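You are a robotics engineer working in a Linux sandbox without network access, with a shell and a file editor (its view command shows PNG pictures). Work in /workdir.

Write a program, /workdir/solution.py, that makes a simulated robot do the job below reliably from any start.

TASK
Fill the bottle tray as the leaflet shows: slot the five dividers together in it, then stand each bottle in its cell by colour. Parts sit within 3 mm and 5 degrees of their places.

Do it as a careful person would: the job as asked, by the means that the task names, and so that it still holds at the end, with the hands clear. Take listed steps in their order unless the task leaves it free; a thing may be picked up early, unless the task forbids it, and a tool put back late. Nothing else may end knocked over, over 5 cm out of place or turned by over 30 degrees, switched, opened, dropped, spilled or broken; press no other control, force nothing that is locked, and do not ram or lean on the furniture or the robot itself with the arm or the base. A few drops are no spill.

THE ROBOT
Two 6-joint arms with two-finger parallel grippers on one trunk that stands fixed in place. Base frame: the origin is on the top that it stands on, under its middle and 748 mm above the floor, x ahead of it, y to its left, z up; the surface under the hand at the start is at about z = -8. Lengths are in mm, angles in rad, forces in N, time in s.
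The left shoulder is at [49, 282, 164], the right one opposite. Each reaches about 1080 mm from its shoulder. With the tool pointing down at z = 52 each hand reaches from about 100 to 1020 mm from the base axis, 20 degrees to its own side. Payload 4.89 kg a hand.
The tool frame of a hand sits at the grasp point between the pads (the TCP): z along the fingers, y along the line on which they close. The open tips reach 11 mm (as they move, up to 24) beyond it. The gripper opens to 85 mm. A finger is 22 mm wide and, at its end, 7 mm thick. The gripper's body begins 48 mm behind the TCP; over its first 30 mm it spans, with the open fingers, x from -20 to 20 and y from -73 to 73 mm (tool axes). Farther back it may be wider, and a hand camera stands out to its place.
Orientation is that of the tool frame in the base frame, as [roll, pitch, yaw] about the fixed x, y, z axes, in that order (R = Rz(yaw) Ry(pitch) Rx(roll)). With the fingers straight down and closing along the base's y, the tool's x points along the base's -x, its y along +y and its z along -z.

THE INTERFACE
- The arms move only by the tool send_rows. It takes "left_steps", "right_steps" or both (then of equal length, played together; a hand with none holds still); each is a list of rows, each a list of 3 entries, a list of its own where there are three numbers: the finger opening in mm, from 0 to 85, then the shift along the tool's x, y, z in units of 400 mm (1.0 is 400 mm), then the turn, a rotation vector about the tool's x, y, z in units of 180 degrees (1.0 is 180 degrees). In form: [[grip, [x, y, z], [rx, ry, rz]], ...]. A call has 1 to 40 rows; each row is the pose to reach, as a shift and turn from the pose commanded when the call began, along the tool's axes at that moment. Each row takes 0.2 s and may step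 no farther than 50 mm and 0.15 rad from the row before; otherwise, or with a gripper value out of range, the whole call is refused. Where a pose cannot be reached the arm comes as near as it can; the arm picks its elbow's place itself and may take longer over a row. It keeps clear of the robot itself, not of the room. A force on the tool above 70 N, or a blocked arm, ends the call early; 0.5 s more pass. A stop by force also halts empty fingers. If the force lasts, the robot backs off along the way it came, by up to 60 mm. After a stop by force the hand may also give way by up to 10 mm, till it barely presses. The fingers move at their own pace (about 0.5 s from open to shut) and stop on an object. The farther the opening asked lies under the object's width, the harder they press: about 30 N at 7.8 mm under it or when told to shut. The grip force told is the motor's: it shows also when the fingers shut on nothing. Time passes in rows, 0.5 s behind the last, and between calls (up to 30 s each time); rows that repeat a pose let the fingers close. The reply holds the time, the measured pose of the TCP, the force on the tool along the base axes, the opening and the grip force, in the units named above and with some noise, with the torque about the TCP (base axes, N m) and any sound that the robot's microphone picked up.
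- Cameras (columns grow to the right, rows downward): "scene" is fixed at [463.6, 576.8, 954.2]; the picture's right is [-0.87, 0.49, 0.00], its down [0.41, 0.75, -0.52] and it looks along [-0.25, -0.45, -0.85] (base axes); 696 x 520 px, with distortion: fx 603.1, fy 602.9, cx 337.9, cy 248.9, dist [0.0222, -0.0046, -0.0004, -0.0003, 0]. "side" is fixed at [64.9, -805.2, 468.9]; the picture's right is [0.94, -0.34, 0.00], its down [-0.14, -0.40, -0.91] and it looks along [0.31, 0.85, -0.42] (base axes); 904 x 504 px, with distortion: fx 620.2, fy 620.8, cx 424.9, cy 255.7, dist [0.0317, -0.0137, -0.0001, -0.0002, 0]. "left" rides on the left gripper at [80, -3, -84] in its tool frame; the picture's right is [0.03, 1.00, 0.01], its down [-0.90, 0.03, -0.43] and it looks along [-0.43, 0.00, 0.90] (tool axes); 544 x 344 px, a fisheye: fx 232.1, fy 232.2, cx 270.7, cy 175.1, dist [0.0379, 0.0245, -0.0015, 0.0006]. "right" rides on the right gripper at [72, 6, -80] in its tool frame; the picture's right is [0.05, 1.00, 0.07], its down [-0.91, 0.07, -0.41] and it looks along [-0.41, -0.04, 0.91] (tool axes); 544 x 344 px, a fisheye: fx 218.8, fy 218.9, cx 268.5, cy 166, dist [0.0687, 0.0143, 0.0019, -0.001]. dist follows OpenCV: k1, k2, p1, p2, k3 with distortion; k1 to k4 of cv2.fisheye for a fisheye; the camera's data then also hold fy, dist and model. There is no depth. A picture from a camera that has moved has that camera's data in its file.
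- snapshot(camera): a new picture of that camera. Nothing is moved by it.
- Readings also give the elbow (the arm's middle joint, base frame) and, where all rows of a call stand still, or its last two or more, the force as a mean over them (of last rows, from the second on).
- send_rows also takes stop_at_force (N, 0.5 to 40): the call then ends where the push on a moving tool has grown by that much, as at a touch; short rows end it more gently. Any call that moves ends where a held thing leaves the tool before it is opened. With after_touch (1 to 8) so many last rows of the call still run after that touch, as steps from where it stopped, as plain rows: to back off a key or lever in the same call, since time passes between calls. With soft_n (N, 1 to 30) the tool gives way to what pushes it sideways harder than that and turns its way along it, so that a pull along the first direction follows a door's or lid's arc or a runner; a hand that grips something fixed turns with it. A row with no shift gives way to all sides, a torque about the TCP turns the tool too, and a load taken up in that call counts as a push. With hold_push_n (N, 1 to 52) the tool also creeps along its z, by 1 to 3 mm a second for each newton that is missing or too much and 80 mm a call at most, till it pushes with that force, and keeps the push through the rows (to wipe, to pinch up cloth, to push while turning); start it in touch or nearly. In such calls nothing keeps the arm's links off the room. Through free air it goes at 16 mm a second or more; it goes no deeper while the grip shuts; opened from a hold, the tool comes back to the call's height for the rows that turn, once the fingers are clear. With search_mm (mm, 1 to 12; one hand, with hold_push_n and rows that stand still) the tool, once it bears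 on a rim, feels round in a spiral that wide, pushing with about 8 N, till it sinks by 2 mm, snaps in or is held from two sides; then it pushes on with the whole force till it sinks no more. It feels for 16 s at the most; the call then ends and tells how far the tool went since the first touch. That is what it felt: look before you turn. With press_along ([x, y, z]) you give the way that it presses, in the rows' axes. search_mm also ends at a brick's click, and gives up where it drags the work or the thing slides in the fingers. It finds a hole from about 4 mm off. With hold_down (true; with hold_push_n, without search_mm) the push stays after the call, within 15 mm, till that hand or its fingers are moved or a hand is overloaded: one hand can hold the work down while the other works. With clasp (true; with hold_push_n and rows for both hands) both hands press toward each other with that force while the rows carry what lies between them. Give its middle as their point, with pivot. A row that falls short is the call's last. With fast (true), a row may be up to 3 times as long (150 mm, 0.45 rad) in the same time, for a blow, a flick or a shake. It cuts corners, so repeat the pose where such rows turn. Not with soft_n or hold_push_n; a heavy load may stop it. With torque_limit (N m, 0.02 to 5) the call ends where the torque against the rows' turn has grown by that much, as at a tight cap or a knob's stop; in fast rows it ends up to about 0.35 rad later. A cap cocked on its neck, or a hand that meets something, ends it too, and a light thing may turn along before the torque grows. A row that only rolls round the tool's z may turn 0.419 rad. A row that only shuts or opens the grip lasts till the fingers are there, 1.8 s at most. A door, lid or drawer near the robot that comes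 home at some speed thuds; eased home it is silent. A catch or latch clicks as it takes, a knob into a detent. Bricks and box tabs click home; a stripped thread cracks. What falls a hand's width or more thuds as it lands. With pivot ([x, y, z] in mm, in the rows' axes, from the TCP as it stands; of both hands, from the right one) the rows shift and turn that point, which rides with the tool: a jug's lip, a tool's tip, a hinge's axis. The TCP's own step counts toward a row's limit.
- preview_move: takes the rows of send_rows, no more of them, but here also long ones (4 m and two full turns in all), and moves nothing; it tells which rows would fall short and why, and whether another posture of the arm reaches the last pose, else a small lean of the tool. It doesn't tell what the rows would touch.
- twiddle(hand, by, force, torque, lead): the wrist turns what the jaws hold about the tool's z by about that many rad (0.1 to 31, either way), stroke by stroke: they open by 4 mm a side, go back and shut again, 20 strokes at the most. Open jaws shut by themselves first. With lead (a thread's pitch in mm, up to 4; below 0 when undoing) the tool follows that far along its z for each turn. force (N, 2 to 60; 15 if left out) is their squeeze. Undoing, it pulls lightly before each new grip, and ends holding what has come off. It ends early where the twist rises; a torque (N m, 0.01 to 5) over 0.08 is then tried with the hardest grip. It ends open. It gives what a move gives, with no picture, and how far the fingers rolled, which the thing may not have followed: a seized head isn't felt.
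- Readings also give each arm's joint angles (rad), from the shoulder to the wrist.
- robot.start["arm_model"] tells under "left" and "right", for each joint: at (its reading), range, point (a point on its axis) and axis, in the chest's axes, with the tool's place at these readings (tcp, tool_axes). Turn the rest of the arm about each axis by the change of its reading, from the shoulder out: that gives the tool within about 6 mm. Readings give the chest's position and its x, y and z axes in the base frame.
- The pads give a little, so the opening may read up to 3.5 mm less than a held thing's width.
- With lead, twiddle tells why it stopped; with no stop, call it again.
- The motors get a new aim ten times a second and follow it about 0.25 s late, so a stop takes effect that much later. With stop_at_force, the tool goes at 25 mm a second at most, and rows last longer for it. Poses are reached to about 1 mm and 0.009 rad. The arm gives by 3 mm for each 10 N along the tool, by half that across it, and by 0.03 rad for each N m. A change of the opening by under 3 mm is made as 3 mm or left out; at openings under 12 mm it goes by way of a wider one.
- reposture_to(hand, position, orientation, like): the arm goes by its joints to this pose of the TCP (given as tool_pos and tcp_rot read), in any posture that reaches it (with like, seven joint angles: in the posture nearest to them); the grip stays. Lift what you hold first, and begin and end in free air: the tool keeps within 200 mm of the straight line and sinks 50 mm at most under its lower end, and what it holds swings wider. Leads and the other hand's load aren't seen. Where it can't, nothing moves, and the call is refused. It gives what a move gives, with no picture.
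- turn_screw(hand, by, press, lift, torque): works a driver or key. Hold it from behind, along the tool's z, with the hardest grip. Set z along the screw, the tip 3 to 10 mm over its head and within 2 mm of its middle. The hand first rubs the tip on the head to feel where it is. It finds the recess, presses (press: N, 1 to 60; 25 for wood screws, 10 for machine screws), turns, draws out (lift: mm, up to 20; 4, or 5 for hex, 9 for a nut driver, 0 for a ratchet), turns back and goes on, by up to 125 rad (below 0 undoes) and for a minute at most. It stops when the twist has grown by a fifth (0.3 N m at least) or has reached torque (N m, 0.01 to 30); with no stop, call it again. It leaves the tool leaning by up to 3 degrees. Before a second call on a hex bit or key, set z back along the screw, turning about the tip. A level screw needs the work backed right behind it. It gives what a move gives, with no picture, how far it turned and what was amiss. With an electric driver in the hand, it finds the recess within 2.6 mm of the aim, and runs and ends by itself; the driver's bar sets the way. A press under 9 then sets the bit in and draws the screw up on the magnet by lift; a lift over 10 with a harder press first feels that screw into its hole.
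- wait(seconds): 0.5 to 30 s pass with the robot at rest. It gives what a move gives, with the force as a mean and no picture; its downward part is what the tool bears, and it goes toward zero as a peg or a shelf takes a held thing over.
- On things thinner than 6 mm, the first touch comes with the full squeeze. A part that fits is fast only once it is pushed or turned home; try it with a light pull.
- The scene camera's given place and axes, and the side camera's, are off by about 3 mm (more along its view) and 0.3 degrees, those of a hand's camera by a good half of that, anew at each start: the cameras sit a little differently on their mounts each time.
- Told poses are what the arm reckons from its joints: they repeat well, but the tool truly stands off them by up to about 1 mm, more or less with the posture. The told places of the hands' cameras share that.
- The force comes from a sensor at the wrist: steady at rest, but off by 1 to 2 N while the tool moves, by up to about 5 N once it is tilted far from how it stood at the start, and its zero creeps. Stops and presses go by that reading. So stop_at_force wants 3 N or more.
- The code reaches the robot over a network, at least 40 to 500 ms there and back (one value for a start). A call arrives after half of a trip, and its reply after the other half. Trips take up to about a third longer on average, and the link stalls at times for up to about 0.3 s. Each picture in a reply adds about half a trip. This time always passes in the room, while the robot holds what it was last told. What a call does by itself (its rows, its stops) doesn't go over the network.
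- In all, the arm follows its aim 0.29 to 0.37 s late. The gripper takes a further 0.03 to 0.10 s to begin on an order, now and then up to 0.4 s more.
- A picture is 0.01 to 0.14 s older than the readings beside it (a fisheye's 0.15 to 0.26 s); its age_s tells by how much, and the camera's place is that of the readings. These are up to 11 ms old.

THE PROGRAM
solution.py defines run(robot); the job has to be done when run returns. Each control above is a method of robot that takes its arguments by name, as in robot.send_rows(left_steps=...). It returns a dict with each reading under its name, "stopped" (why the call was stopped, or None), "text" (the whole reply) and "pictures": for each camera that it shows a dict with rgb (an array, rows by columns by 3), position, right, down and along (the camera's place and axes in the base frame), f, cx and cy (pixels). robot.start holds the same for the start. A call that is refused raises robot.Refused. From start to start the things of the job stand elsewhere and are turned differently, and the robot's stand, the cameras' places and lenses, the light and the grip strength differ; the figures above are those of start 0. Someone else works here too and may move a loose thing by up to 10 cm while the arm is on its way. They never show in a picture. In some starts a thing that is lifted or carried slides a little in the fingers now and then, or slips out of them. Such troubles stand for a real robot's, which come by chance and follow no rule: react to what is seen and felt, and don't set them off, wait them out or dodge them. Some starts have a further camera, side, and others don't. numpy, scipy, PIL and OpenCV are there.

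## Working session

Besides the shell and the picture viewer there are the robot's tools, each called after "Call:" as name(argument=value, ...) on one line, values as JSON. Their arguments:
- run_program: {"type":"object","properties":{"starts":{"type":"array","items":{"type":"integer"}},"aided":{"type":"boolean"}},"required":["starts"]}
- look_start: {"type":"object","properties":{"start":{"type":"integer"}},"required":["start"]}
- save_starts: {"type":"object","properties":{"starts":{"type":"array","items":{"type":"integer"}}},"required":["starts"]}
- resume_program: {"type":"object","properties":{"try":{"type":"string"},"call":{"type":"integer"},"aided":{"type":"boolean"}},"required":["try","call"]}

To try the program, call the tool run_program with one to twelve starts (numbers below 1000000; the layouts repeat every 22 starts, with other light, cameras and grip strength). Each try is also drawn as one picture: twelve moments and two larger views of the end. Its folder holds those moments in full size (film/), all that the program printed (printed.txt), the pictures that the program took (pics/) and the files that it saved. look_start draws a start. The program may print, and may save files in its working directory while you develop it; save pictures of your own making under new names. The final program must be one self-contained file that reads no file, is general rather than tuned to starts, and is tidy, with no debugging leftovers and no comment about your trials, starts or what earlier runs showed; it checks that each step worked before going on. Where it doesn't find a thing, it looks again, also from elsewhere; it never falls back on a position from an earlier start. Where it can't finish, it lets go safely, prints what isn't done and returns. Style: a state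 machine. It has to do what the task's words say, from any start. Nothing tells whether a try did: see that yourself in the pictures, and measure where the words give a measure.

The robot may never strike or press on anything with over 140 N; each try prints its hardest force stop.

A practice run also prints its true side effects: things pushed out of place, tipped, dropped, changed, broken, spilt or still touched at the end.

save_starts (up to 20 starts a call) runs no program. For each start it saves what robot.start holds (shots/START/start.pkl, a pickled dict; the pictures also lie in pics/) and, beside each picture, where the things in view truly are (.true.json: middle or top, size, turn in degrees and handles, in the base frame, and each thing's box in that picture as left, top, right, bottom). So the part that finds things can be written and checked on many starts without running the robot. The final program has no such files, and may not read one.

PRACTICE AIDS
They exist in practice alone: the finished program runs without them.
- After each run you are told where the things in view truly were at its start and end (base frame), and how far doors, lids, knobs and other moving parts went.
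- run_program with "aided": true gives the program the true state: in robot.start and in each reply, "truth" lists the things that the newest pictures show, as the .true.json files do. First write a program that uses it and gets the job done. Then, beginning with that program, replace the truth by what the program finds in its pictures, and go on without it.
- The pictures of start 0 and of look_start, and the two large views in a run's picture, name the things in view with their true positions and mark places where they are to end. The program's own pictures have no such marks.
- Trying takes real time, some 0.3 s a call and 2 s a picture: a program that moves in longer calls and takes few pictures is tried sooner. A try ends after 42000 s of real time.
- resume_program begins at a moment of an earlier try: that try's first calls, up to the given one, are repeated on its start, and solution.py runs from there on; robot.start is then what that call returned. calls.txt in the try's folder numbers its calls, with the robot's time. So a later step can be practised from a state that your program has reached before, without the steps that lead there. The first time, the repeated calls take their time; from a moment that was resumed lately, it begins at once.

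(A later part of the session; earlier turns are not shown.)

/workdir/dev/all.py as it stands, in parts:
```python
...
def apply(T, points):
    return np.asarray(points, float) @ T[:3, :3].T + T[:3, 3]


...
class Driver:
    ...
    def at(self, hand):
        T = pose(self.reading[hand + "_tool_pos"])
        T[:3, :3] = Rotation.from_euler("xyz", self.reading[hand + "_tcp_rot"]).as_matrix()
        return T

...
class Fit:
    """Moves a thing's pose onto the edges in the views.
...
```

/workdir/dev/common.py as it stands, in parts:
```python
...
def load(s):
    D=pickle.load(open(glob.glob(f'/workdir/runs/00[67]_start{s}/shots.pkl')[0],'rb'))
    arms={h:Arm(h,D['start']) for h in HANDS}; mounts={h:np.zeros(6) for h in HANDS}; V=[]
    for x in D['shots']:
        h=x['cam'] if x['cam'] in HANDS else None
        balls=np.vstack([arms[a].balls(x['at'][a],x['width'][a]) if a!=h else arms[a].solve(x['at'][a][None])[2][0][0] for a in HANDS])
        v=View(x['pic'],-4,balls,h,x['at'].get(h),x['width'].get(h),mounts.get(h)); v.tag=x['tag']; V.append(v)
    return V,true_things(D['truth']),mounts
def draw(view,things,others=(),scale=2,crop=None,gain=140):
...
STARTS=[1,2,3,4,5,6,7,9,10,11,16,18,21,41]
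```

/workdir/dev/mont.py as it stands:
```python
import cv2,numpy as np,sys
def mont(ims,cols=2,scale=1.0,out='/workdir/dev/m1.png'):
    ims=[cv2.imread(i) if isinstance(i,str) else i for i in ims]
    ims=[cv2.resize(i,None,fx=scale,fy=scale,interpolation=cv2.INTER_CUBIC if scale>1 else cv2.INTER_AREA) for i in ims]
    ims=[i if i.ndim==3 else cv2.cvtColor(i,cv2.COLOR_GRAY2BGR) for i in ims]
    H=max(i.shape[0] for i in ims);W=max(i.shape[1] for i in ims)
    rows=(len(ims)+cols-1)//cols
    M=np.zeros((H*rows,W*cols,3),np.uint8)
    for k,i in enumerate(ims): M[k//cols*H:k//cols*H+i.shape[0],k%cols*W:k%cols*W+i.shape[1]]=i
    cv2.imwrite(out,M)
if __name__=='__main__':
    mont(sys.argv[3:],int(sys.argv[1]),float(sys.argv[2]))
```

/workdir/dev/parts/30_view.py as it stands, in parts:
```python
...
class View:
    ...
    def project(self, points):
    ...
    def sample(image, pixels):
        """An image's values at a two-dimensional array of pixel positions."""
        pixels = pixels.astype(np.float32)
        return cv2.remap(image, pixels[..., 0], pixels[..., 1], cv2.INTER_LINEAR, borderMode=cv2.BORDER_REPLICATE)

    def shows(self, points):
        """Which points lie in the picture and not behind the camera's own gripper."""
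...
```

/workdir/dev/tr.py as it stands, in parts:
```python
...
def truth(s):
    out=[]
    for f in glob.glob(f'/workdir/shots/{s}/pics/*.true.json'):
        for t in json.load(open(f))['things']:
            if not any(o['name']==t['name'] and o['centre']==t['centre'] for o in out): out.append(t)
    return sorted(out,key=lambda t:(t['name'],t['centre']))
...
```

```bash
cd /workdir && cat dev/parts/40_fit.py dev/common.py dev/t_tray.py dev/collect.py
```

```text
# ---------------------------------------------------------------------------- fitting shapes to edges

OUTLINE, LIT = 0.0, 1.0
MOUNT_DOUBT = np.array([1.5, 1.5, 2.0, 0.003, 0.003, 0.003])
PROFILE_STEP = 0.5


def edge(a, b, outward, sort=OUTLINE, step=4.0):
    """Samples along a straight edge: point, direction, the way out of its face, and its sort."""
    a, b = np.array(a, float), np.array(b, float)
    count = max(1, round(np.linalg.norm(b - a) / step))
    points = a + (np.arange(count)[:, None] + 0.5) / count * (b - a)
    return np.hstack([points, np.tile([*unit(b - a), *outward, sort], (count, 1))])


def box_outline(size, eye, step=4.0):
    """The edges at which a box stands out from what is behind it, as seen from the eye."""
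    half, centre = size / 2, Z * size[2] / 2
    facing = lambda axis, side: side * (eye - centre)[axis] > half[axis]
    rows = []
    for (a, b, c), side_a, side_b in itertools.product(((0, 1, 2), (1, 2, 0), (2, 0, 1)), (-1, 1), (-1, 1)):
        if facing(a, side_a) != facing(b, side_b):
            out = side_a * np.eye(3)[a] + side_b * np.eye(3)[b]
            reach = np.eye(3)[c] * max(half[c] - 3, 0.5)
            middle = centre + out * half
            rows.append(edge(middle - reach, middle + reach, out, OUTLINE, step if half[c] > 3 else 0.3))
    return np.vstack(rows)


def tray_edges(eye):
    rows = [box_outline(np.array(SIZES["tray"]), eye, 8.0)]
    rows[0] = rows[0][(rows[0][:, 2] > 1) & (rows[0][:, 2] < TRAY_HEIGHT - 1)]
    rim = Z * TRAY_HEIGHT
    for (along, out, grooves), side in itertools.product(((X, Y, GROOVES), (Y, X, (0.0,))), (-1, 1)):
        outer, inner = (rim + side * out * (half @ out[:2]) for half in (TRAY_HALF, TRAY_INNER))
        reach = along * (TRAY_HALF @ along[:2] - 2)
        rows.append(edge(outer - reach, outer + reach, side * out, LIT))
        end = TRAY_INNER @ along[:2]
        marks = [-end] + [g + s * GROOVE_MOUTH for g in grooves for s in (-1, 1)] + [end]
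        rows += [edge(inner + along * (a + 2), inner + along * (b - 2), -side * out, LIT)
                 for a, b in zip(marks[::2], marks[1::2])]
    return np.vstack(rows)


def divider_edges(thing, eye):
    """A divider's outline and slots; upright, also the lit strip of its top edge."""
    half, thick, height = thing.size[0] / 2, thing.size[1] / 2, thing.size[2]
    outline = box_outline(thing.size, eye)
    slots = GROOVES if thing.kind == "long" else (0.0,)
    mouth = height if thing.kind == "long" else 0.0
    at_slot = (np.abs(outline[:, :1] - slots).min(1) < 6) & (np.abs(outline[:, 2] - mouth) < 1)
    chamfer = (np.abs(outline[:, 0]) > half - 1) * np.clip(1 - outline[:, 2] / 7, 0, 1)
    outline[:, 0] -= np.sign(outline[:, 0]) * 2.5 * chamfer
    rows = [outline[~at_slot]]
    if abs(unit(eye - Z * height / 2)[1]) > 0.6:
        low, high = sorted((abs(mouth - 7), abs(mouth - SLOT_DEPTH + 2)))
        for slot, side in itertools.product(slots, (-1, 1)):
            x = slot + 3 * side
            y = thick * np.sign(eye[1]) * np.sign(side * (eye[0] - x))
            if abs(eye[0] - x) < 0.7 * abs(eye[1]):
                rows.append(edge((x, y, low), (x, y, high), -side * X))
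    if eye[2] > height and thing.tilt < 0.7:
        rows[0] = rows[0][rows[0][:, 2] < height - 1]
        marks = [-half] + [g + s * GROOVE_MOUTH for g in slots for s in (-1, 1) if mouth] + [half]
        for a, b in zip(marks[::2], marks[1::2]):
            rows += [edge((a + 2, s * thick, height), (b - 2, s * thick, height), s * Y, LIT) for s in (-1, 1)]
            rows += [edge((x, -0.5, height), (x, 0.5, height), s * X, LIT, 0.3) for x, s in ((a, -1), (b, 1))]
    return np.vstack(rows)


def bottle_edges(eye, colour):
    """The rim of the cap, the flanks of cap and body, and the near arcs of label and foot."""
    bearing, distance = np.arctan2(eye[1], eye[0]), np.hypot(eye[0], eye[1]) + 1e-6
    rows = []
    arcs = [(CAP_RADIUS, BOTTLE_HEIGHT, np.pi, 28), (BOTTLE_RADIUS, 1.0, 1.1, 8)]
    if colour != "white":
        arcs.append((BOTTLE_RADIUS, 47.0, 1.1, 10))
    for radius, z, span, count in arcs:
        angles = bearing + span * (2 * (np.arange(count) + 0.5) / count - 1)
        out = np.stack([np.cos(angles), np.sin(angles), 0 * angles], -1)
        flank_seen, from_above = out @ eye > radius + 0.1 * abs(eye[2] - z), eye[2] > z
        if z == BOTTLE_HEIGHT:
            keep, way_out = flank_seen | from_above, out if from_above else Z + 0 * out
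        else:
            keep, way_out = flank_seen, 0 * out - Z
        rows.append(np.hstack([radius * out + Z * z, np.cross(Z, out), way_out, 0 * out[:, :1]])[keep])
    flanks = [(CAP_RADIUS, z, 0.0) for z in (87, 91, 95, 99)]
    flanks += [(BOTTLE_RADIUS, z, 0.0) for z in (range(5, 62, 6) if colour == "white" else (5, 10, 15, 51, 56, 61))]
    flanks += [(BOTTLE_RADIUS * np.cos(a), 62 + 19 * np.sin(a), a) for a in np.arange(0.1, 1.0, 0.08)]
    for (radius, z, slope), side in itertools.product(flanks, (-1, 1)):
        graze = (radius - (eye[2] - z) * np.tan(slope)) / distance
        if abs(graze) < 0.75:
            angle = bearing + side * np.arccos(graze)
            out = np.array([np.cos(angle), np.sin(angle), 0])
            point, normal = radius * out + Z * z, out * np.cos(slope) + Z * np.sin(slope)
            rows.append([[*point, *unit(np.cross(normal, eye - point)), *normal, OUTLINE]])
    return np.vstack(rows)


def edges_of(thing, eye):
    """A thing's edge samples in its own frame, for an eye given in the base frame."""
    eye = apply(inverse(thing.at), eye)
    if thing.kind == "tray":
        return tray_edges(eye)
    if thing.kind == "bottle":
        return bottle_edges(eye, thing.colour)
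    if thing.kind == "leaflet":
        return box_outline(thing.size, eye, 12.0)
    return divider_edges(thing, eye)


def screens(thing, others):
    """The boxes and balls that may hide a thing's edges, its own walls among them."""
    boxes, balls = [], []
    for other in {thing, *others}:
        if other.kind == "tray":
            for axis, side in itertools.product((0, 1), (-1, 1)):
                centre, half = Z * TRAY_HEIGHT / 2, other.size / 2
                half[axis] = (TRAY_HALF[axis] - TRAY_INNER[axis]) / 2
                centre[axis] = side * (TRAY_INNER[axis] + half[axis])
                boxes.append((other.at @ pose(centre), half))
        elif other.kind == "bottle" and other is not thing:
            balls.append(other.balls() + [0, 0, 0, 2])
        elif other is not thing:
            boxes.append((other.box()[0], other.size / 2 + [1, 1.5, 0]))
    return boxes, balls


def skew_rows(points, gradients):
    """How far points move along their gradients for a small shift and turn of their frame."""
    return np.hstack([gradients, np.cross(points, gradients)])


class Profiles:
    """How strong an edge each of a thing's visible edge samples finds at each offset across it."""

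    def __init__(self, thing, view, others, reach):
        frame = view.frame
        rows = edges_of(thing, frame[:3, 3])
        rows = rows[view.sees(apply(thing.at, rows[:, :3]), *screens(thing, others))]
        points = apply(thing.at, rows[:, :3])
        pixels = view.project(points)
        slopes = np.stack([view.project(points + axis) - pixels for axis in np.eye(3)], -1)
        along, outward = (np.einsum("nij,nj->ni", slopes, rows[:, k:k + 3] @ thing.at[:3, :3].T) for k in (3, 6))
        across = unit(along)[:, ::-1] * [1, -1]
        across *= np.where(dot(across, outward) < 0, -1, 1)[:, None]
        gradients = np.einsum("nij,ni->nj", slopes, across)
        self.view, self.count = view, len(rows)
        self.pixels, self.across = pixels, across
        self.by_thing = skew_rows(rows[:, :3], gradients @ thing.at[:3, :3])
        self.by_mount = -skew_rows(apply(inverse(frame), points), gradients @ frame[:3, :3])
        self.strength = np.zeros((0, int(2 * reach / PROFILE_STEP) + 1))
        if not self.count:
            return
        offsets = np.arange(-reach - 2, reach + 2.1, PROFILE_STEP)
        grid = pixels[:, None] + offsets[:, None] * across[:, None]
        colours = np.mean([view.sample(view.rgb, grid + by * unit(along)[:, None]) for by in (-1.2, 0, 1.2)], 0)
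        colours = ndimage.gaussian_filter1d(colours, 1.2, axis=1)
        change = np.linalg.norm(colours[:, 5:-3] - colours[:, 3:-5], axis=-1)
        inside, outside = colours[:, 1:-7], colours[:, 7:-1]
        self.strength = change / (np.maximum(inside, outside).max(-1) + 0.3) * self.fitting(thing, rows, inside, outside)

    @staticmethod
    def fitting(thing, rows, inside, outside):
        """How well the colours on the two sides suit an edge of this thing, from 0 to 1."""
        if thing.kind == "leaflet":
            return likeness(inside, "white") * (inside.sum(-1) > 2)
        if thing.colour == "white":
            return likeness(inside, "white")
        hue = np.radians(HUES[thing.colour or "card"][0])
        tint = np.cos(hue - np.radians([0, 120, 240]))
        depth_in, depth_out = (side @ tint / (side.max(-1) + 0.1) for side in (inside, outside))
        suits = np.clip(depth_in / (0.3 if thing.colour else 0.12) - 0.4, 0, 1)
        lit = (inside - outside) @ [1, 0, -0.7] > 0
        return suits * np.where(rows[:, 9:] == LIT, lit, depth_in > depth_out - (0.2 if thing.colour else 0.1))


class Fit:
    """Moves a thing's pose onto the edges in the views.

    doubt is how far off the pose may be: shifts along and turns about the thing's own axes,
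    about the point pivot. With mounts, the hand cameras' mount errors are fitted as well.
    support is the share of the visible edge samples that then lie on an edge, count their number.
    """

    def __init__(self, thing, views, others, doubt, pivot=(0, 0, 0), reach=8.0, mounts=None):
        self.thing, self.views, self.others, self.mounts = thing, views, others, mounts or {}
        self.start, self.pivot = thing.at, pose(pivot)
        self.doubt = np.concatenate([np.array(doubt) + 1e-7] + [MOUNT_DOUBT] * len(self.mounts))
        self.state = np.concatenate([np.zeros(6)] + list(self.mounts.values()))
        self.support, self.count, self.spread = 0.0, 0, self.doubt[:6]
        for span in (reach, 4.0, 3.0):
            if not self.improve(span, search=span == reach):
                break

    def holds(self, support=0.55, count=25):
        return self.support >= support and self.count >= count

    def linearise(self, reach):
        """The samples' edge strengths, how the samples move with the state, and their weights."""
        self.profiles = [Profiles(self.thing, view, self.others, reach) for view in self.views]
        slopes = []
        for p in self.profiles:
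            own = p.by_thing.copy()
            own[:, 3:] -= np.cross(self.pivot[:3, 3], own[:, :3])
            slopes.append(np.hstack([own] + [p.by_mount * (p.view.hand == hand) for hand in self.mounts]))
        trust = [np.full(p.count, 1.0 if p.view.hand else 0.2) for p in self.profiles]
        return np.vstack([p.strength for p in self.profiles]), np.vstack(slopes), np.concatenate(trust)

    def best_guess(self, strength, slopes, trust, reach):
        """The step, out of many within the doubt, that puts most samples near edges."""
        near = ndimage.gaussian_filter1d(np.tanh(strength / 0.12), 1.0, axis=1)
        chance = np.random.default_rng(0)
        step = np.zeros(len(self.state))
        for scale in (1.0, 0.4, 0.15):
            guesses = np.tile(step, (250, 1))
            guesses[1:, :6] += scale * self.doubt[:6] * chance.normal(size=(249, 6))
            columns = np.round((guesses @ slopes.T + reach) / PROFILE_STEP).astype(int)
            within = (columns >= 0) & (columns < near.shape[1])
            scores = (near[np.arange(len(near)), columns * within] * within) @ trust
            step = guesses[np.argmax(scores - 0.3 * ((guesses / self.doubt) ** 2).sum(1))]
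        return step

    def improve(self, reach, search):
        strength, slopes, trust = self.linearise(reach)
        self.count = len(strength)
        if self.count < 6:
            self.support = 0.0
            return False
        left, middle, right = strength[:, :-2], strength[:, 1:-1], strength[:, 2:]
        peaks = np.where((middle >= left) & (middle > right), middle, 0)
        places = (np.arange(1, middle.shape[1] + 1) * PROFILE_STEP - reach
                  + PROFILE_STEP * np.clip((right - left) / (2 * np.abs(2 * middle - left - right) + 1e-9), -0.5, 0.5))
        step = self.best_guess(strength, slopes, trust, reach) if search else np.zeros(len(self.state))
        samples = np.arange(self.count)
        for width in (2.0, 1.5, 1.2, 1.0, 0.8, 0.8):
            off = places - (slopes @ step)[:, None]
            chosen = np.argmax(peaks * np.exp(-0.5 * (off / (width + 0.5)) ** 2), axis=1)
            found, off = peaks[samples, chosen], off[samples, chosen]
            weights = 4 * trust * np.tanh(found / 0.08) ** 2 / (1 + (off / width) ** 2) ** 2
            normal = slopes.T @ (weights[:, None] * slopes) + np.diag(self.doubt ** -2.0)
            step = np.linalg.solve(normal, slopes.T @ (weights * places[samples, chosen]) - self.state / self.doubt ** 2)
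        self.state = self.state + step
        self.spread = np.sqrt(np.diag(np.linalg.inv(normal)))[:6]
        self.hits = (found > 0.035) & (np.abs(off) < 1.3)
        self.support = np.average(self.hits, weights=trust)
        self.thing.at = self.start @ self.pivot @ pose(self.state[:3], self.state[3:6]) @ inverse(self.pivot)
        for k, mount in enumerate(self.mounts.values()):
            mount[:] = self.state[6 + 6 * k:12 + 6 * k]
        return True
import sys,glob,pickle,time
sys.path.insert(0,'/workdir/dev')
from mont import mont
exec(compile(''.join(open(f).read() for f in sorted(glob.glob('/workdir/dev/parts/*.py'))),'/workdir/dev/all.py','exec'))
open('/workdir/dev/all.py','w').write(''.join(open(f).read() for f in sorted(glob.glob('/workdir/dev/parts/*.py'))))
np.set_printoptions(precision=2,suppress=True,linewidth=200)
NAMES={'floor':'red','lemon':'yellow','pine':'green','rinse':'blue','silver':'white'}
def true_things(truth):
    out=[]
    for t in truth:
        kind={'bottle tray':'tray','long divider':'long','short divider':'short'}.get(t['name'],'bottle' if t['name'].endswith(' bottle') and t['name'].split()[0] in NAMES else None)
        if kind: out.append(Thing(kind,pose(t['centre'][:2]+[t['foot_top_z'][0]],Z*np.radians(t['yaw'])),NAMES.get(t['name'].split()[0])))
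    return out
def load(s):
    D=pickle.load(open(glob.glob(f'/workdir/runs/00[67]_start{s}/shots.pkl')[0],'rb'))
    arms={h:Arm(h,D['start']) for h in HANDS}; mounts={h:np.zeros(6) for h in HANDS}; V=[]
    for x in D['shots']:
        h=x['cam'] if x['cam'] in HANDS else None
        balls=np.vstack([arms[a].balls(x['at'][a],x['width'][a]) if a!=h else arms[a].solve(x['at'][a][None])[2][0][0] for a in HANDS])
        v=View(x['pic'],-4,balls,h,x['at'].get(h),x['width'].get(h),mounts.get(h)); v.tag=x['tag']; V.append(v)
    return V,true_things(D['truth']),mounts
def draw(view,things,others=(),scale=2,crop=None,gain=140):
    im=cv2.resize(np.clip(view.rgb[...,::-1]*gain,0,255).astype(np.uint8),None,fx=scale,fy=scale,interpolation=cv2.INTER_CUBIC)
    for c in cv2.findContours(cv2.resize(view.gripper|(~view.usable).astype(np.uint8),None,fx=scale,fy=scale),cv2.RETR_LIST,cv2.CHAIN_APPROX_NONE)[0]: cv2.drawContours(im,[c],-1,(120,60,0),1)
    P=[]
    for t in things:
        p=Profiles(t,view,others,3.0)
        for px,st in zip(p.pixels,p.strength):
            q=(px+0.5)*scale-0.5; P.append(q); cv2.circle(im,tuple((q*16).round().astype(int)),12,(0,255,0) if st[4:9].max()>0.035 and 3<st.argmax()<9 else (255,0,255),-1,cv2.LINE_AA,4)
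    if crop and P:
        c=np.mean([np.min(P,0),np.max(P,0)],0).astype(int); x0=max(0,c[0]-crop[0]//2); y0=max(0,c[1]-crop[1]//2); im=im[y0:y0+crop[1],x0:x0+crop[0]]
    return im[::-1,::-1].copy() if view.hand else im
STARTS=[1,2,3,4,5,6,7,9,10,11,16,18,21,41]
from common import *
ims=[]
for s in STARTS:
    V,T,m=load(s); tray=[t for t in T if t.kind=='tray'][0]; true=tray.at.copy()
    tray.at=true@pose((2,-2,2),Z*0.015); t0=time.time()
    vs=[v for v in V if v.tag=='tray']
    f=Fit(tray,[v for v in V if v.tag=='survey'],T,(4,4,4,0,0,0.03))
    e0=(tray.at-true)[:3,3]; s0=f.support
    f=Fit(tray,vs+[v for v in V if v.tag=='survey' and v.hand],T,(2,2,3,0,0,0.01),mounts=m)
    print(s,e0,round(s0,2),'|',(tray.at-true)[:3,3],'%.2f'%np.degrees(wrap(yaw_of(tray.at)-yaw_of(true))),round(f.support,2),m['left']*[1,1,1,1e3,1e3,1e3],m['right']*[1,1,1,1e3,1e3,1e3],'%.1fs'%(time.time()-t0))
    base=tray.at.copy();E=[]
    for v in vs:
        tray.at=base.copy(); f=Fit(tray,[v],T,(2,2,0,0,0,0.01)); E.append((tray.at-base)[:2,3])
    tray.at=base
    out='   single %.2f'%np.abs(E).max()
    for v in V:
        if v.tag=='rack':
            for t in T:
                if t.kind in('long','short'):
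                    tr=t.at.copy(); t.at=tr@pose((1.5,1.5,0)); t.at[2,3]=base[2,3]+8; f=Fit(t,[v],T,(3,3,0,0.01,0,0.02),pivot=Z*t.size[2]); out+=' %s%s%.2f'%(t.kind[0],(t.top-apply(tr,Z*t.size[2]))[:2].round(1),f.support)
            if s in (2,6): ims.append(draw(v,[t for t in T if t.kind in('long','short')],T,2,(600,600)))
        if v.tag=='bottle':
            t=min([t for t in T if t.kind=='bottle'],key=lambda t:np.linalg.norm(t.top-v.tool[:3,3]))
            tr=t.at.copy(); t.at=tr@pose((2.5,1.5,0)); t.at[2,3]=base[2,3]; f=Fit(t,[v],T,(3,3,0,0,0,0)); out+=' %s%s%.2f'%(t.colour[0],(t.at-tr)[:2,3].round(1),f.support)
            if s in (2,6) and len(ims)%3: ims.append(draw(v,[t],T,5,(600,600)))
    print(out)
mont(ims,3,1)

import pickle
def run(robot):
    dr = Driver(robot); arms = {h: Arm(h, robot.start) for h in HANDS}; shots = []; errs = []
    truth = {}
    def note(tr):
        for t in tr or []: truth[(t['name'], tuple(t['centre']))] = t
    note(robot.start['truth'])
    def snap(cam, tag):
        rep = robot.snapshot(camera=cam); note(rep['truth'])
        shots.append(dict(cam=cam, tag=tag, pic=rep['pictures'][cam], at={h: dr.at(h) for h in HANDS}, width={h: dr.width(h) for h in HANDS}))
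    things = []; table = 0
    def space(h):
        o = HANDS[h == 'left']
        return Space(arms[h], dr.opening[h], table, things, [arms[o].balls(dr.at(o), 85)])
    def go(h, T, lowest=-np.inf):
        way = space(h).route(dr.aim[h], T, lowest)
        if way is None: print('no way', h, T[:3, 3]); return False
        s = dr.follow(h, list(way) + [T])
        e = dr.at(h) @ inverse(T)
        errs.append((h, dr.at(h)[:3, 3] - T[:3, 3], turn_of(e)))
        if s: print(h, T[:3, 3], s, [l for l in dr.reading['text'].split('\n') if 'reach' in l])
        return not s
    def vp(p, height, yaw):
        return tool_down(np.array([p[0], p[1], height]) + (0.21 * (height - p[2] + 84) - 80) * np.array([np.cos(yaw), np.sin(yaw), 0]), yaw)
    def look(h, p, height, yaws, tag, lowest=-np.inf):
        for y in yaws:
            T = vp(p, height, y)
            if space(h).gap(T) > 10 and go(h, T, lowest):
                snap(h, tag); return True
        print('no view', h, p, tag)
    def park(h):
        go(h, tool_down([430, -arms[h].side * 330, 420], np.pi), 360)
    try:
        sc = robot.start['pictures']['scene']; aim = sc['position'] - sc['along'] * sc['position'][2] / sc['along'][2]
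        if aim[1] > 600:
            for x, y, yaw in [(330, 750, -1.57), (200, 900, -1.57), (400, 950, -2.4), (280, 1100, -1.57)]:
                look('left', (x, y, 0), 360, [yaw, np.pi], 'survey', 360)
            hands = ['left']
        else:
            park('right')
            for h in ('left', 'right'):
                s = -arms[h].side
                for x, y, yaw in [(330, 40, 1.57), (500, 150, 3.14), (330, 250, 3.14), (380, 300, 2.0)]:
                    look(h, (x, s * y, 0), 360, [s * yaw, np.pi], 'survey', 360)
                park(h)
            hands = ['left', 'right']
        snap('scene', 'survey')
        for t in truth.values():
            kind = {'bottle tray': 'tray', 'long divider': 'long', 'short divider': 'short', 'leaflet': None}.get(t['name'], 'bottle' if t['name'].endswith('bottle') else None)
            if kind: things.append(Thing(kind, pose(t['centre'][:2] + [t['foot_top_z'][0]], Z * np.radians(t['yaw'])), t['name']))
        tray = [t for t in things if t.kind == 'tray'][0]; table = tray.at[2, 3]
        for h in hands:
            d = tray.top - arms[h].base; y0 = np.arctan2(d[1], d[0]) + np.pi
            for dy in (-1.9, 0, 1.9):
                look(h, tray.top, table + 150, [y0 + dy, y0 + 0.7 * dy], 'tray')
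            if h == 'left':
                L = [t for t in things if t.kind == 'long'][0]; y = yaw_of(L.at)
                for lean, yy in [(0, y + np.pi), (0.3, y + np.pi), (0.5, y + np.pi)]:
                    T = tool_down(L.top + Z * 60, yy, lean)
                    if space(h).gap(T) > 5 and go(h, T): snap(h, 'rack'); break
            else:
                n = 0
                for b in sorted([t for t in things if t.kind == 'bottle'], key=lambda t: 'silver' not in t.colour)[1:]:
                    T = tool_down(b.top + Z * 45, np.pi)
                    if n < 3 and b.top[0] < 420 and space(h).gap(T) > 10:
                        dr.opening[h] = 55
                        if go(h, T): snap(h, 'bottle'); n += 1
            if len(hands) > 1 and h == 'left': park(h)
    finally:
        pickle.dump(dict(shots=shots, truth=list(truth.values()), start=robot.start, errs=errs), open('shots.pkl', 'wb'))
```

View /workdir/start0/pics/000_scene.png

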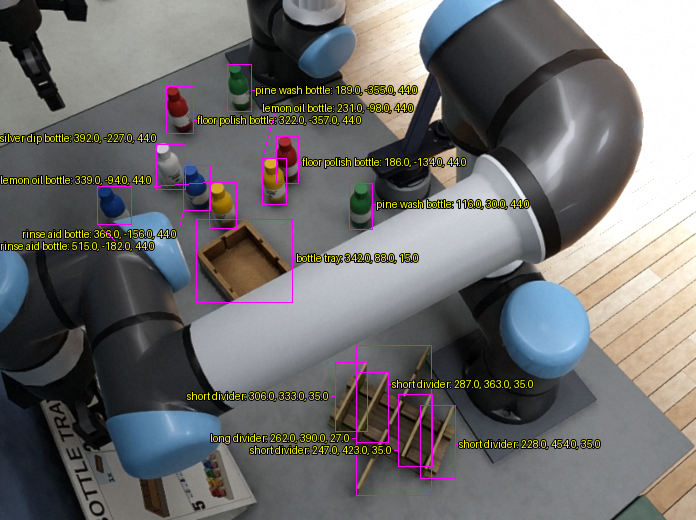

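```bash
cd /workdir/dev && cat > t_show.py <<'E'
from common import *
s=int(sys.argv[1])
V,T,m=load(s)
mont([draw(v,[],scale=1) for v in V if v.tag in sys.argv[2:]],3,1)
E
python t_show.py 2 survey; cat mont.py tr.py; python -c "
import json
for t in json.load(open('/workdir/shots/0/pics/000_scene.true.json')): print(t)" | head -30
```

```text
import cv2,numpy as np,sys
def mont(ims,cols=2,scale=1.0,out='/workdir/dev/m1.png'):
    ims=[cv2.imread(i) if isinstance(i,str) else i for i in ims]
    ims=[cv2.resize(i,None,fx=scale,fy=scale,interpolation=cv2.INTER_CUBIC if scale>1 else cv2.INTER_AREA) for i in ims]
    ims=[i if i.ndim==3 else cv2.cvtColor(i,cv2.COLOR_GRAY2BGR) for i in ims]
    H=max(i.shape[0] for i in ims);W=max(i.shape[1] for i in ims)
    rows=(len(ims)+cols-1)//cols
    M=np.zeros((H*rows,W*cols,3),np.uint8)
    for k,i in enumerate(ims): M[k//cols*H:k//cols*H+i.shape[0],k%cols*W:k%cols*W+i.shape[1]]=i
    cv2.imwrite(out,M)
if __name__=='__main__':
    mont(sys.argv[3:],int(sys.argv[1]),float(sys.argv[2]))
import json,glob,pickle,numpy as np
def truth(s):
    out=[]
    for f in glob.glob(f'/workdir/shots/{s}/pics/*.true.json'):
        for t in json.load(open(f))['things']:
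            if not any(o['name']==t['name'] and o['centre']==t['centre'] for o in out): out.append(t)
    return sorted(out,key=lambda t:(t['name'],t['centre']))
def start(s): return pickle.load(open(f'/workdir/shots/{s}/start.pkl','rb'))
if __name__=='__main__':
  for s in range(19):
    d=start(s)
    print('==',s,d['left_tool_pos'],d['right_tool_pos'],d['left_tcp_rot'],d['right_tcp_rot'],d['chest position'])
    for c,p in d['pictures'].items(): print('   ',c,p['position'],p['along'],p['f'],p['rgb'].shape,p['model'])
    T=truth(s)
    for t in T:
        if 'bottle tray'==t['name'] or 'bottle' not in t['name']: print('   ',t['name'],t['centre'],t['size'],t['yaw'],t['foot_top_z'])
    print('   ',[(t['name'][:2],int(t['centre'][0]),int(t['centre'][1])) for t in T if t['name'].endswith('bottle')], set(tuple(t['size']) for t in T if t['name'].endswith('bottle')))
time_s
things
```

View /workdir/dev/m1.png

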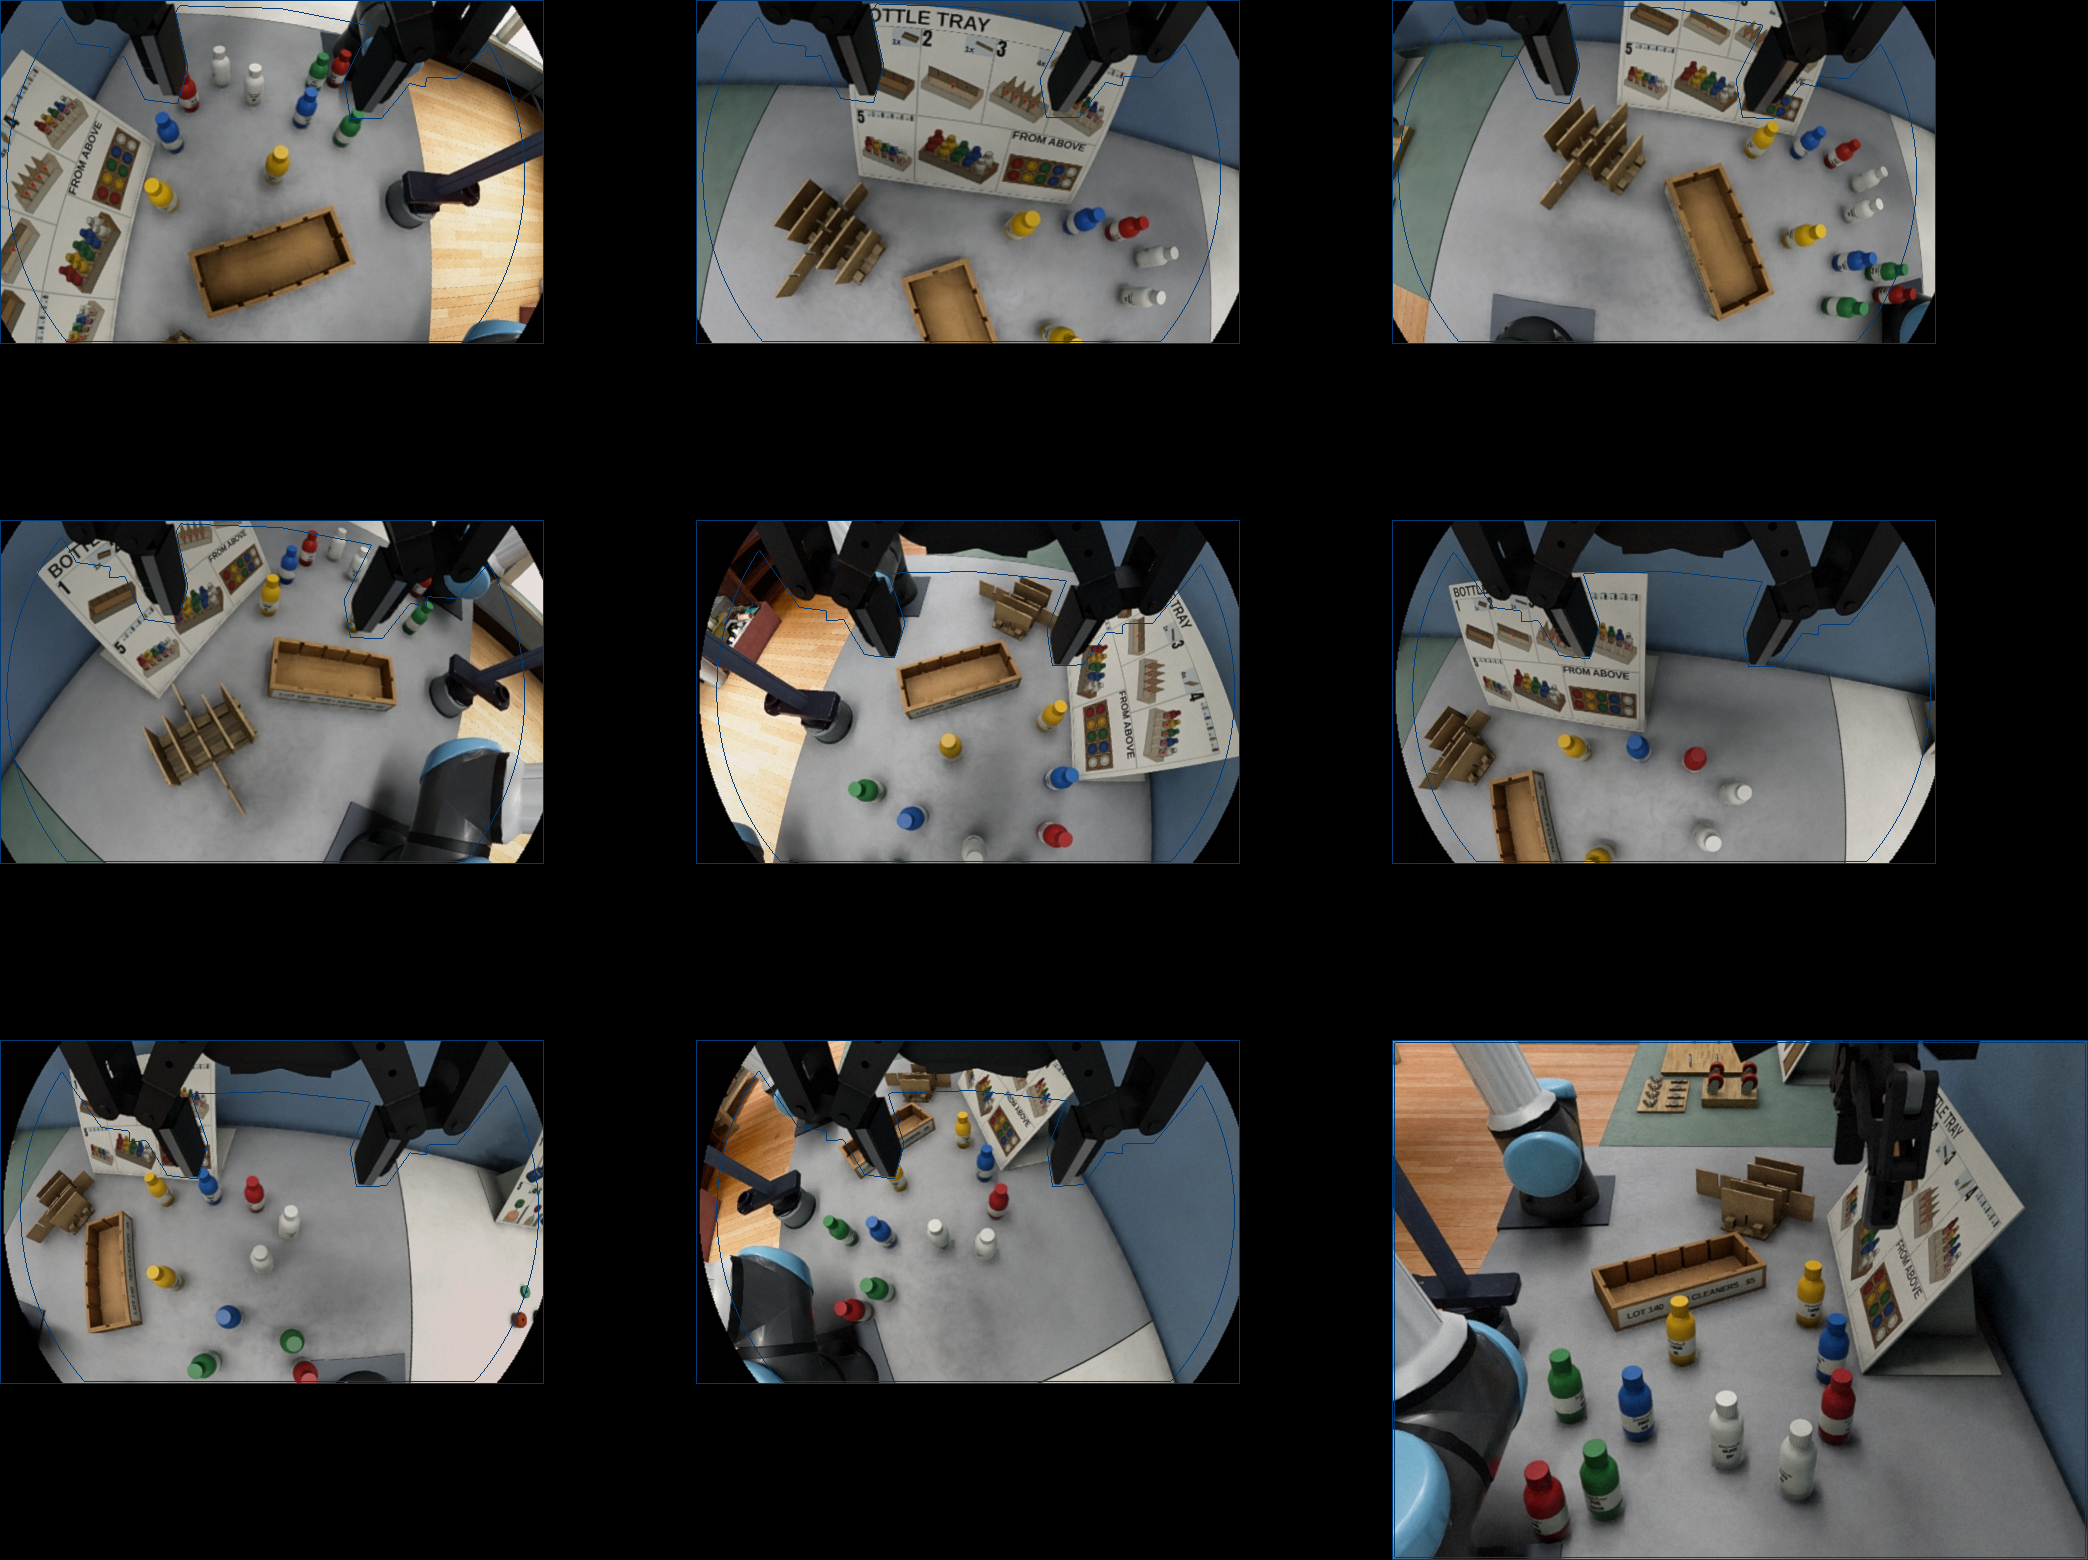

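```bash
cd /workdir/dev && cat > t_dim.py <<'E'
from common import *
# average rectified profiles of the tray rim at true z
acc={}
ims=[]
for s in STARTS:
    V,T,m=load(s); tray=[t for t in T if t.kind=='tray'][0]; true=tray.at.copy()
    for v in V:
        if v.tag!='tray': continue
        tray.at=true.copy(); Fit(tray,[v],T,(2,2,0,0,0,0.01))
        xs,ys=np.meshgrid(np.arange(-140,140.1,0.25),np.arange(-70,70.1,0.25))
        P=apply(tray.at,np.stack([xs,ys,0*xs+46],-1))
        im=v.sample(v.rgb,v.project(P)); w=v.shows(P)[...,None]
        acc['s']=acc.get('s',0)+im*w; acc['w']=acc.get('w',0)+w
im=acc['s']/acc['w']; im=(im+im[::-1]+im[:,::-1]+im[::-1,::-1])/4
cv2.imwrite('m1.png',np.clip(im[...,::-1]*170,0,255).astype(np.uint8))
x=np.arange(-140,140.1,0.25);y=np.arange(-70,70.1,0.25)
py=im[:,(np.abs(x)<15)|(np.abs(np.abs(x)-48)<15)].mean(1); px=im[(np.abs(y)>10)&(np.abs(y)<40)].mean(0)
for c,p,lo,hi in((y,py,40,62),(x,px,110,134)):
    g=np.linalg.norm(np.gradient(p,axis=0),axis=1)
    print([(c[i],round(float(g[i]),3)) for i in range(1,len(c)-1) if lo<c[i]<hi and g[i]>g[i-1] and g[i]>=g[i+1]])
E
python t_dim.py; python -c "
from tr import *
for s in list(range(19))+[20,21,22,23,31,41]:
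    print(s,[(t['name'],t['centre'],t['size'],t['yaw'],t.get('tilt'),t['foot_top_z']) for t in truth(s) if 'bottle' not in t['name'] and 'divider' not in t['name']])
"
```

```text
[(np.float64(41.25), 0.005), (np.float64(46.25), 0.084), (np.float64(48.75), 0.003), (np.float64(50.5), 0.013), (np.float64(52.25), 0.014), (np.float64(55.0), 0.025), (np.float64(61.0), 0.004)]
[(np.float64(112.0), 0.01), (np.float64(113.5), 0.013), (np.float64(118.0), 0.088), (np.float64(122.25), 0.007), (np.float64(124.0), 0.013), (np.float64(127.0), 0.02), (np.float64(132.5), 0.002)]
0 []
1 []
2 []
3 []
4 []
5 []
6 []
7 []
8 []
9 []
10 []
11 []
12 [('leaflet', [639.0, 122.0, 128.0], [420.0, 193.0, 265.0], -94.0, 0, [-4.0, 261.0])]
13 []
14 []
15 []
16 []
17 []
18 []
20 []
21 []
22 []
23 []
31 []
41 []
```

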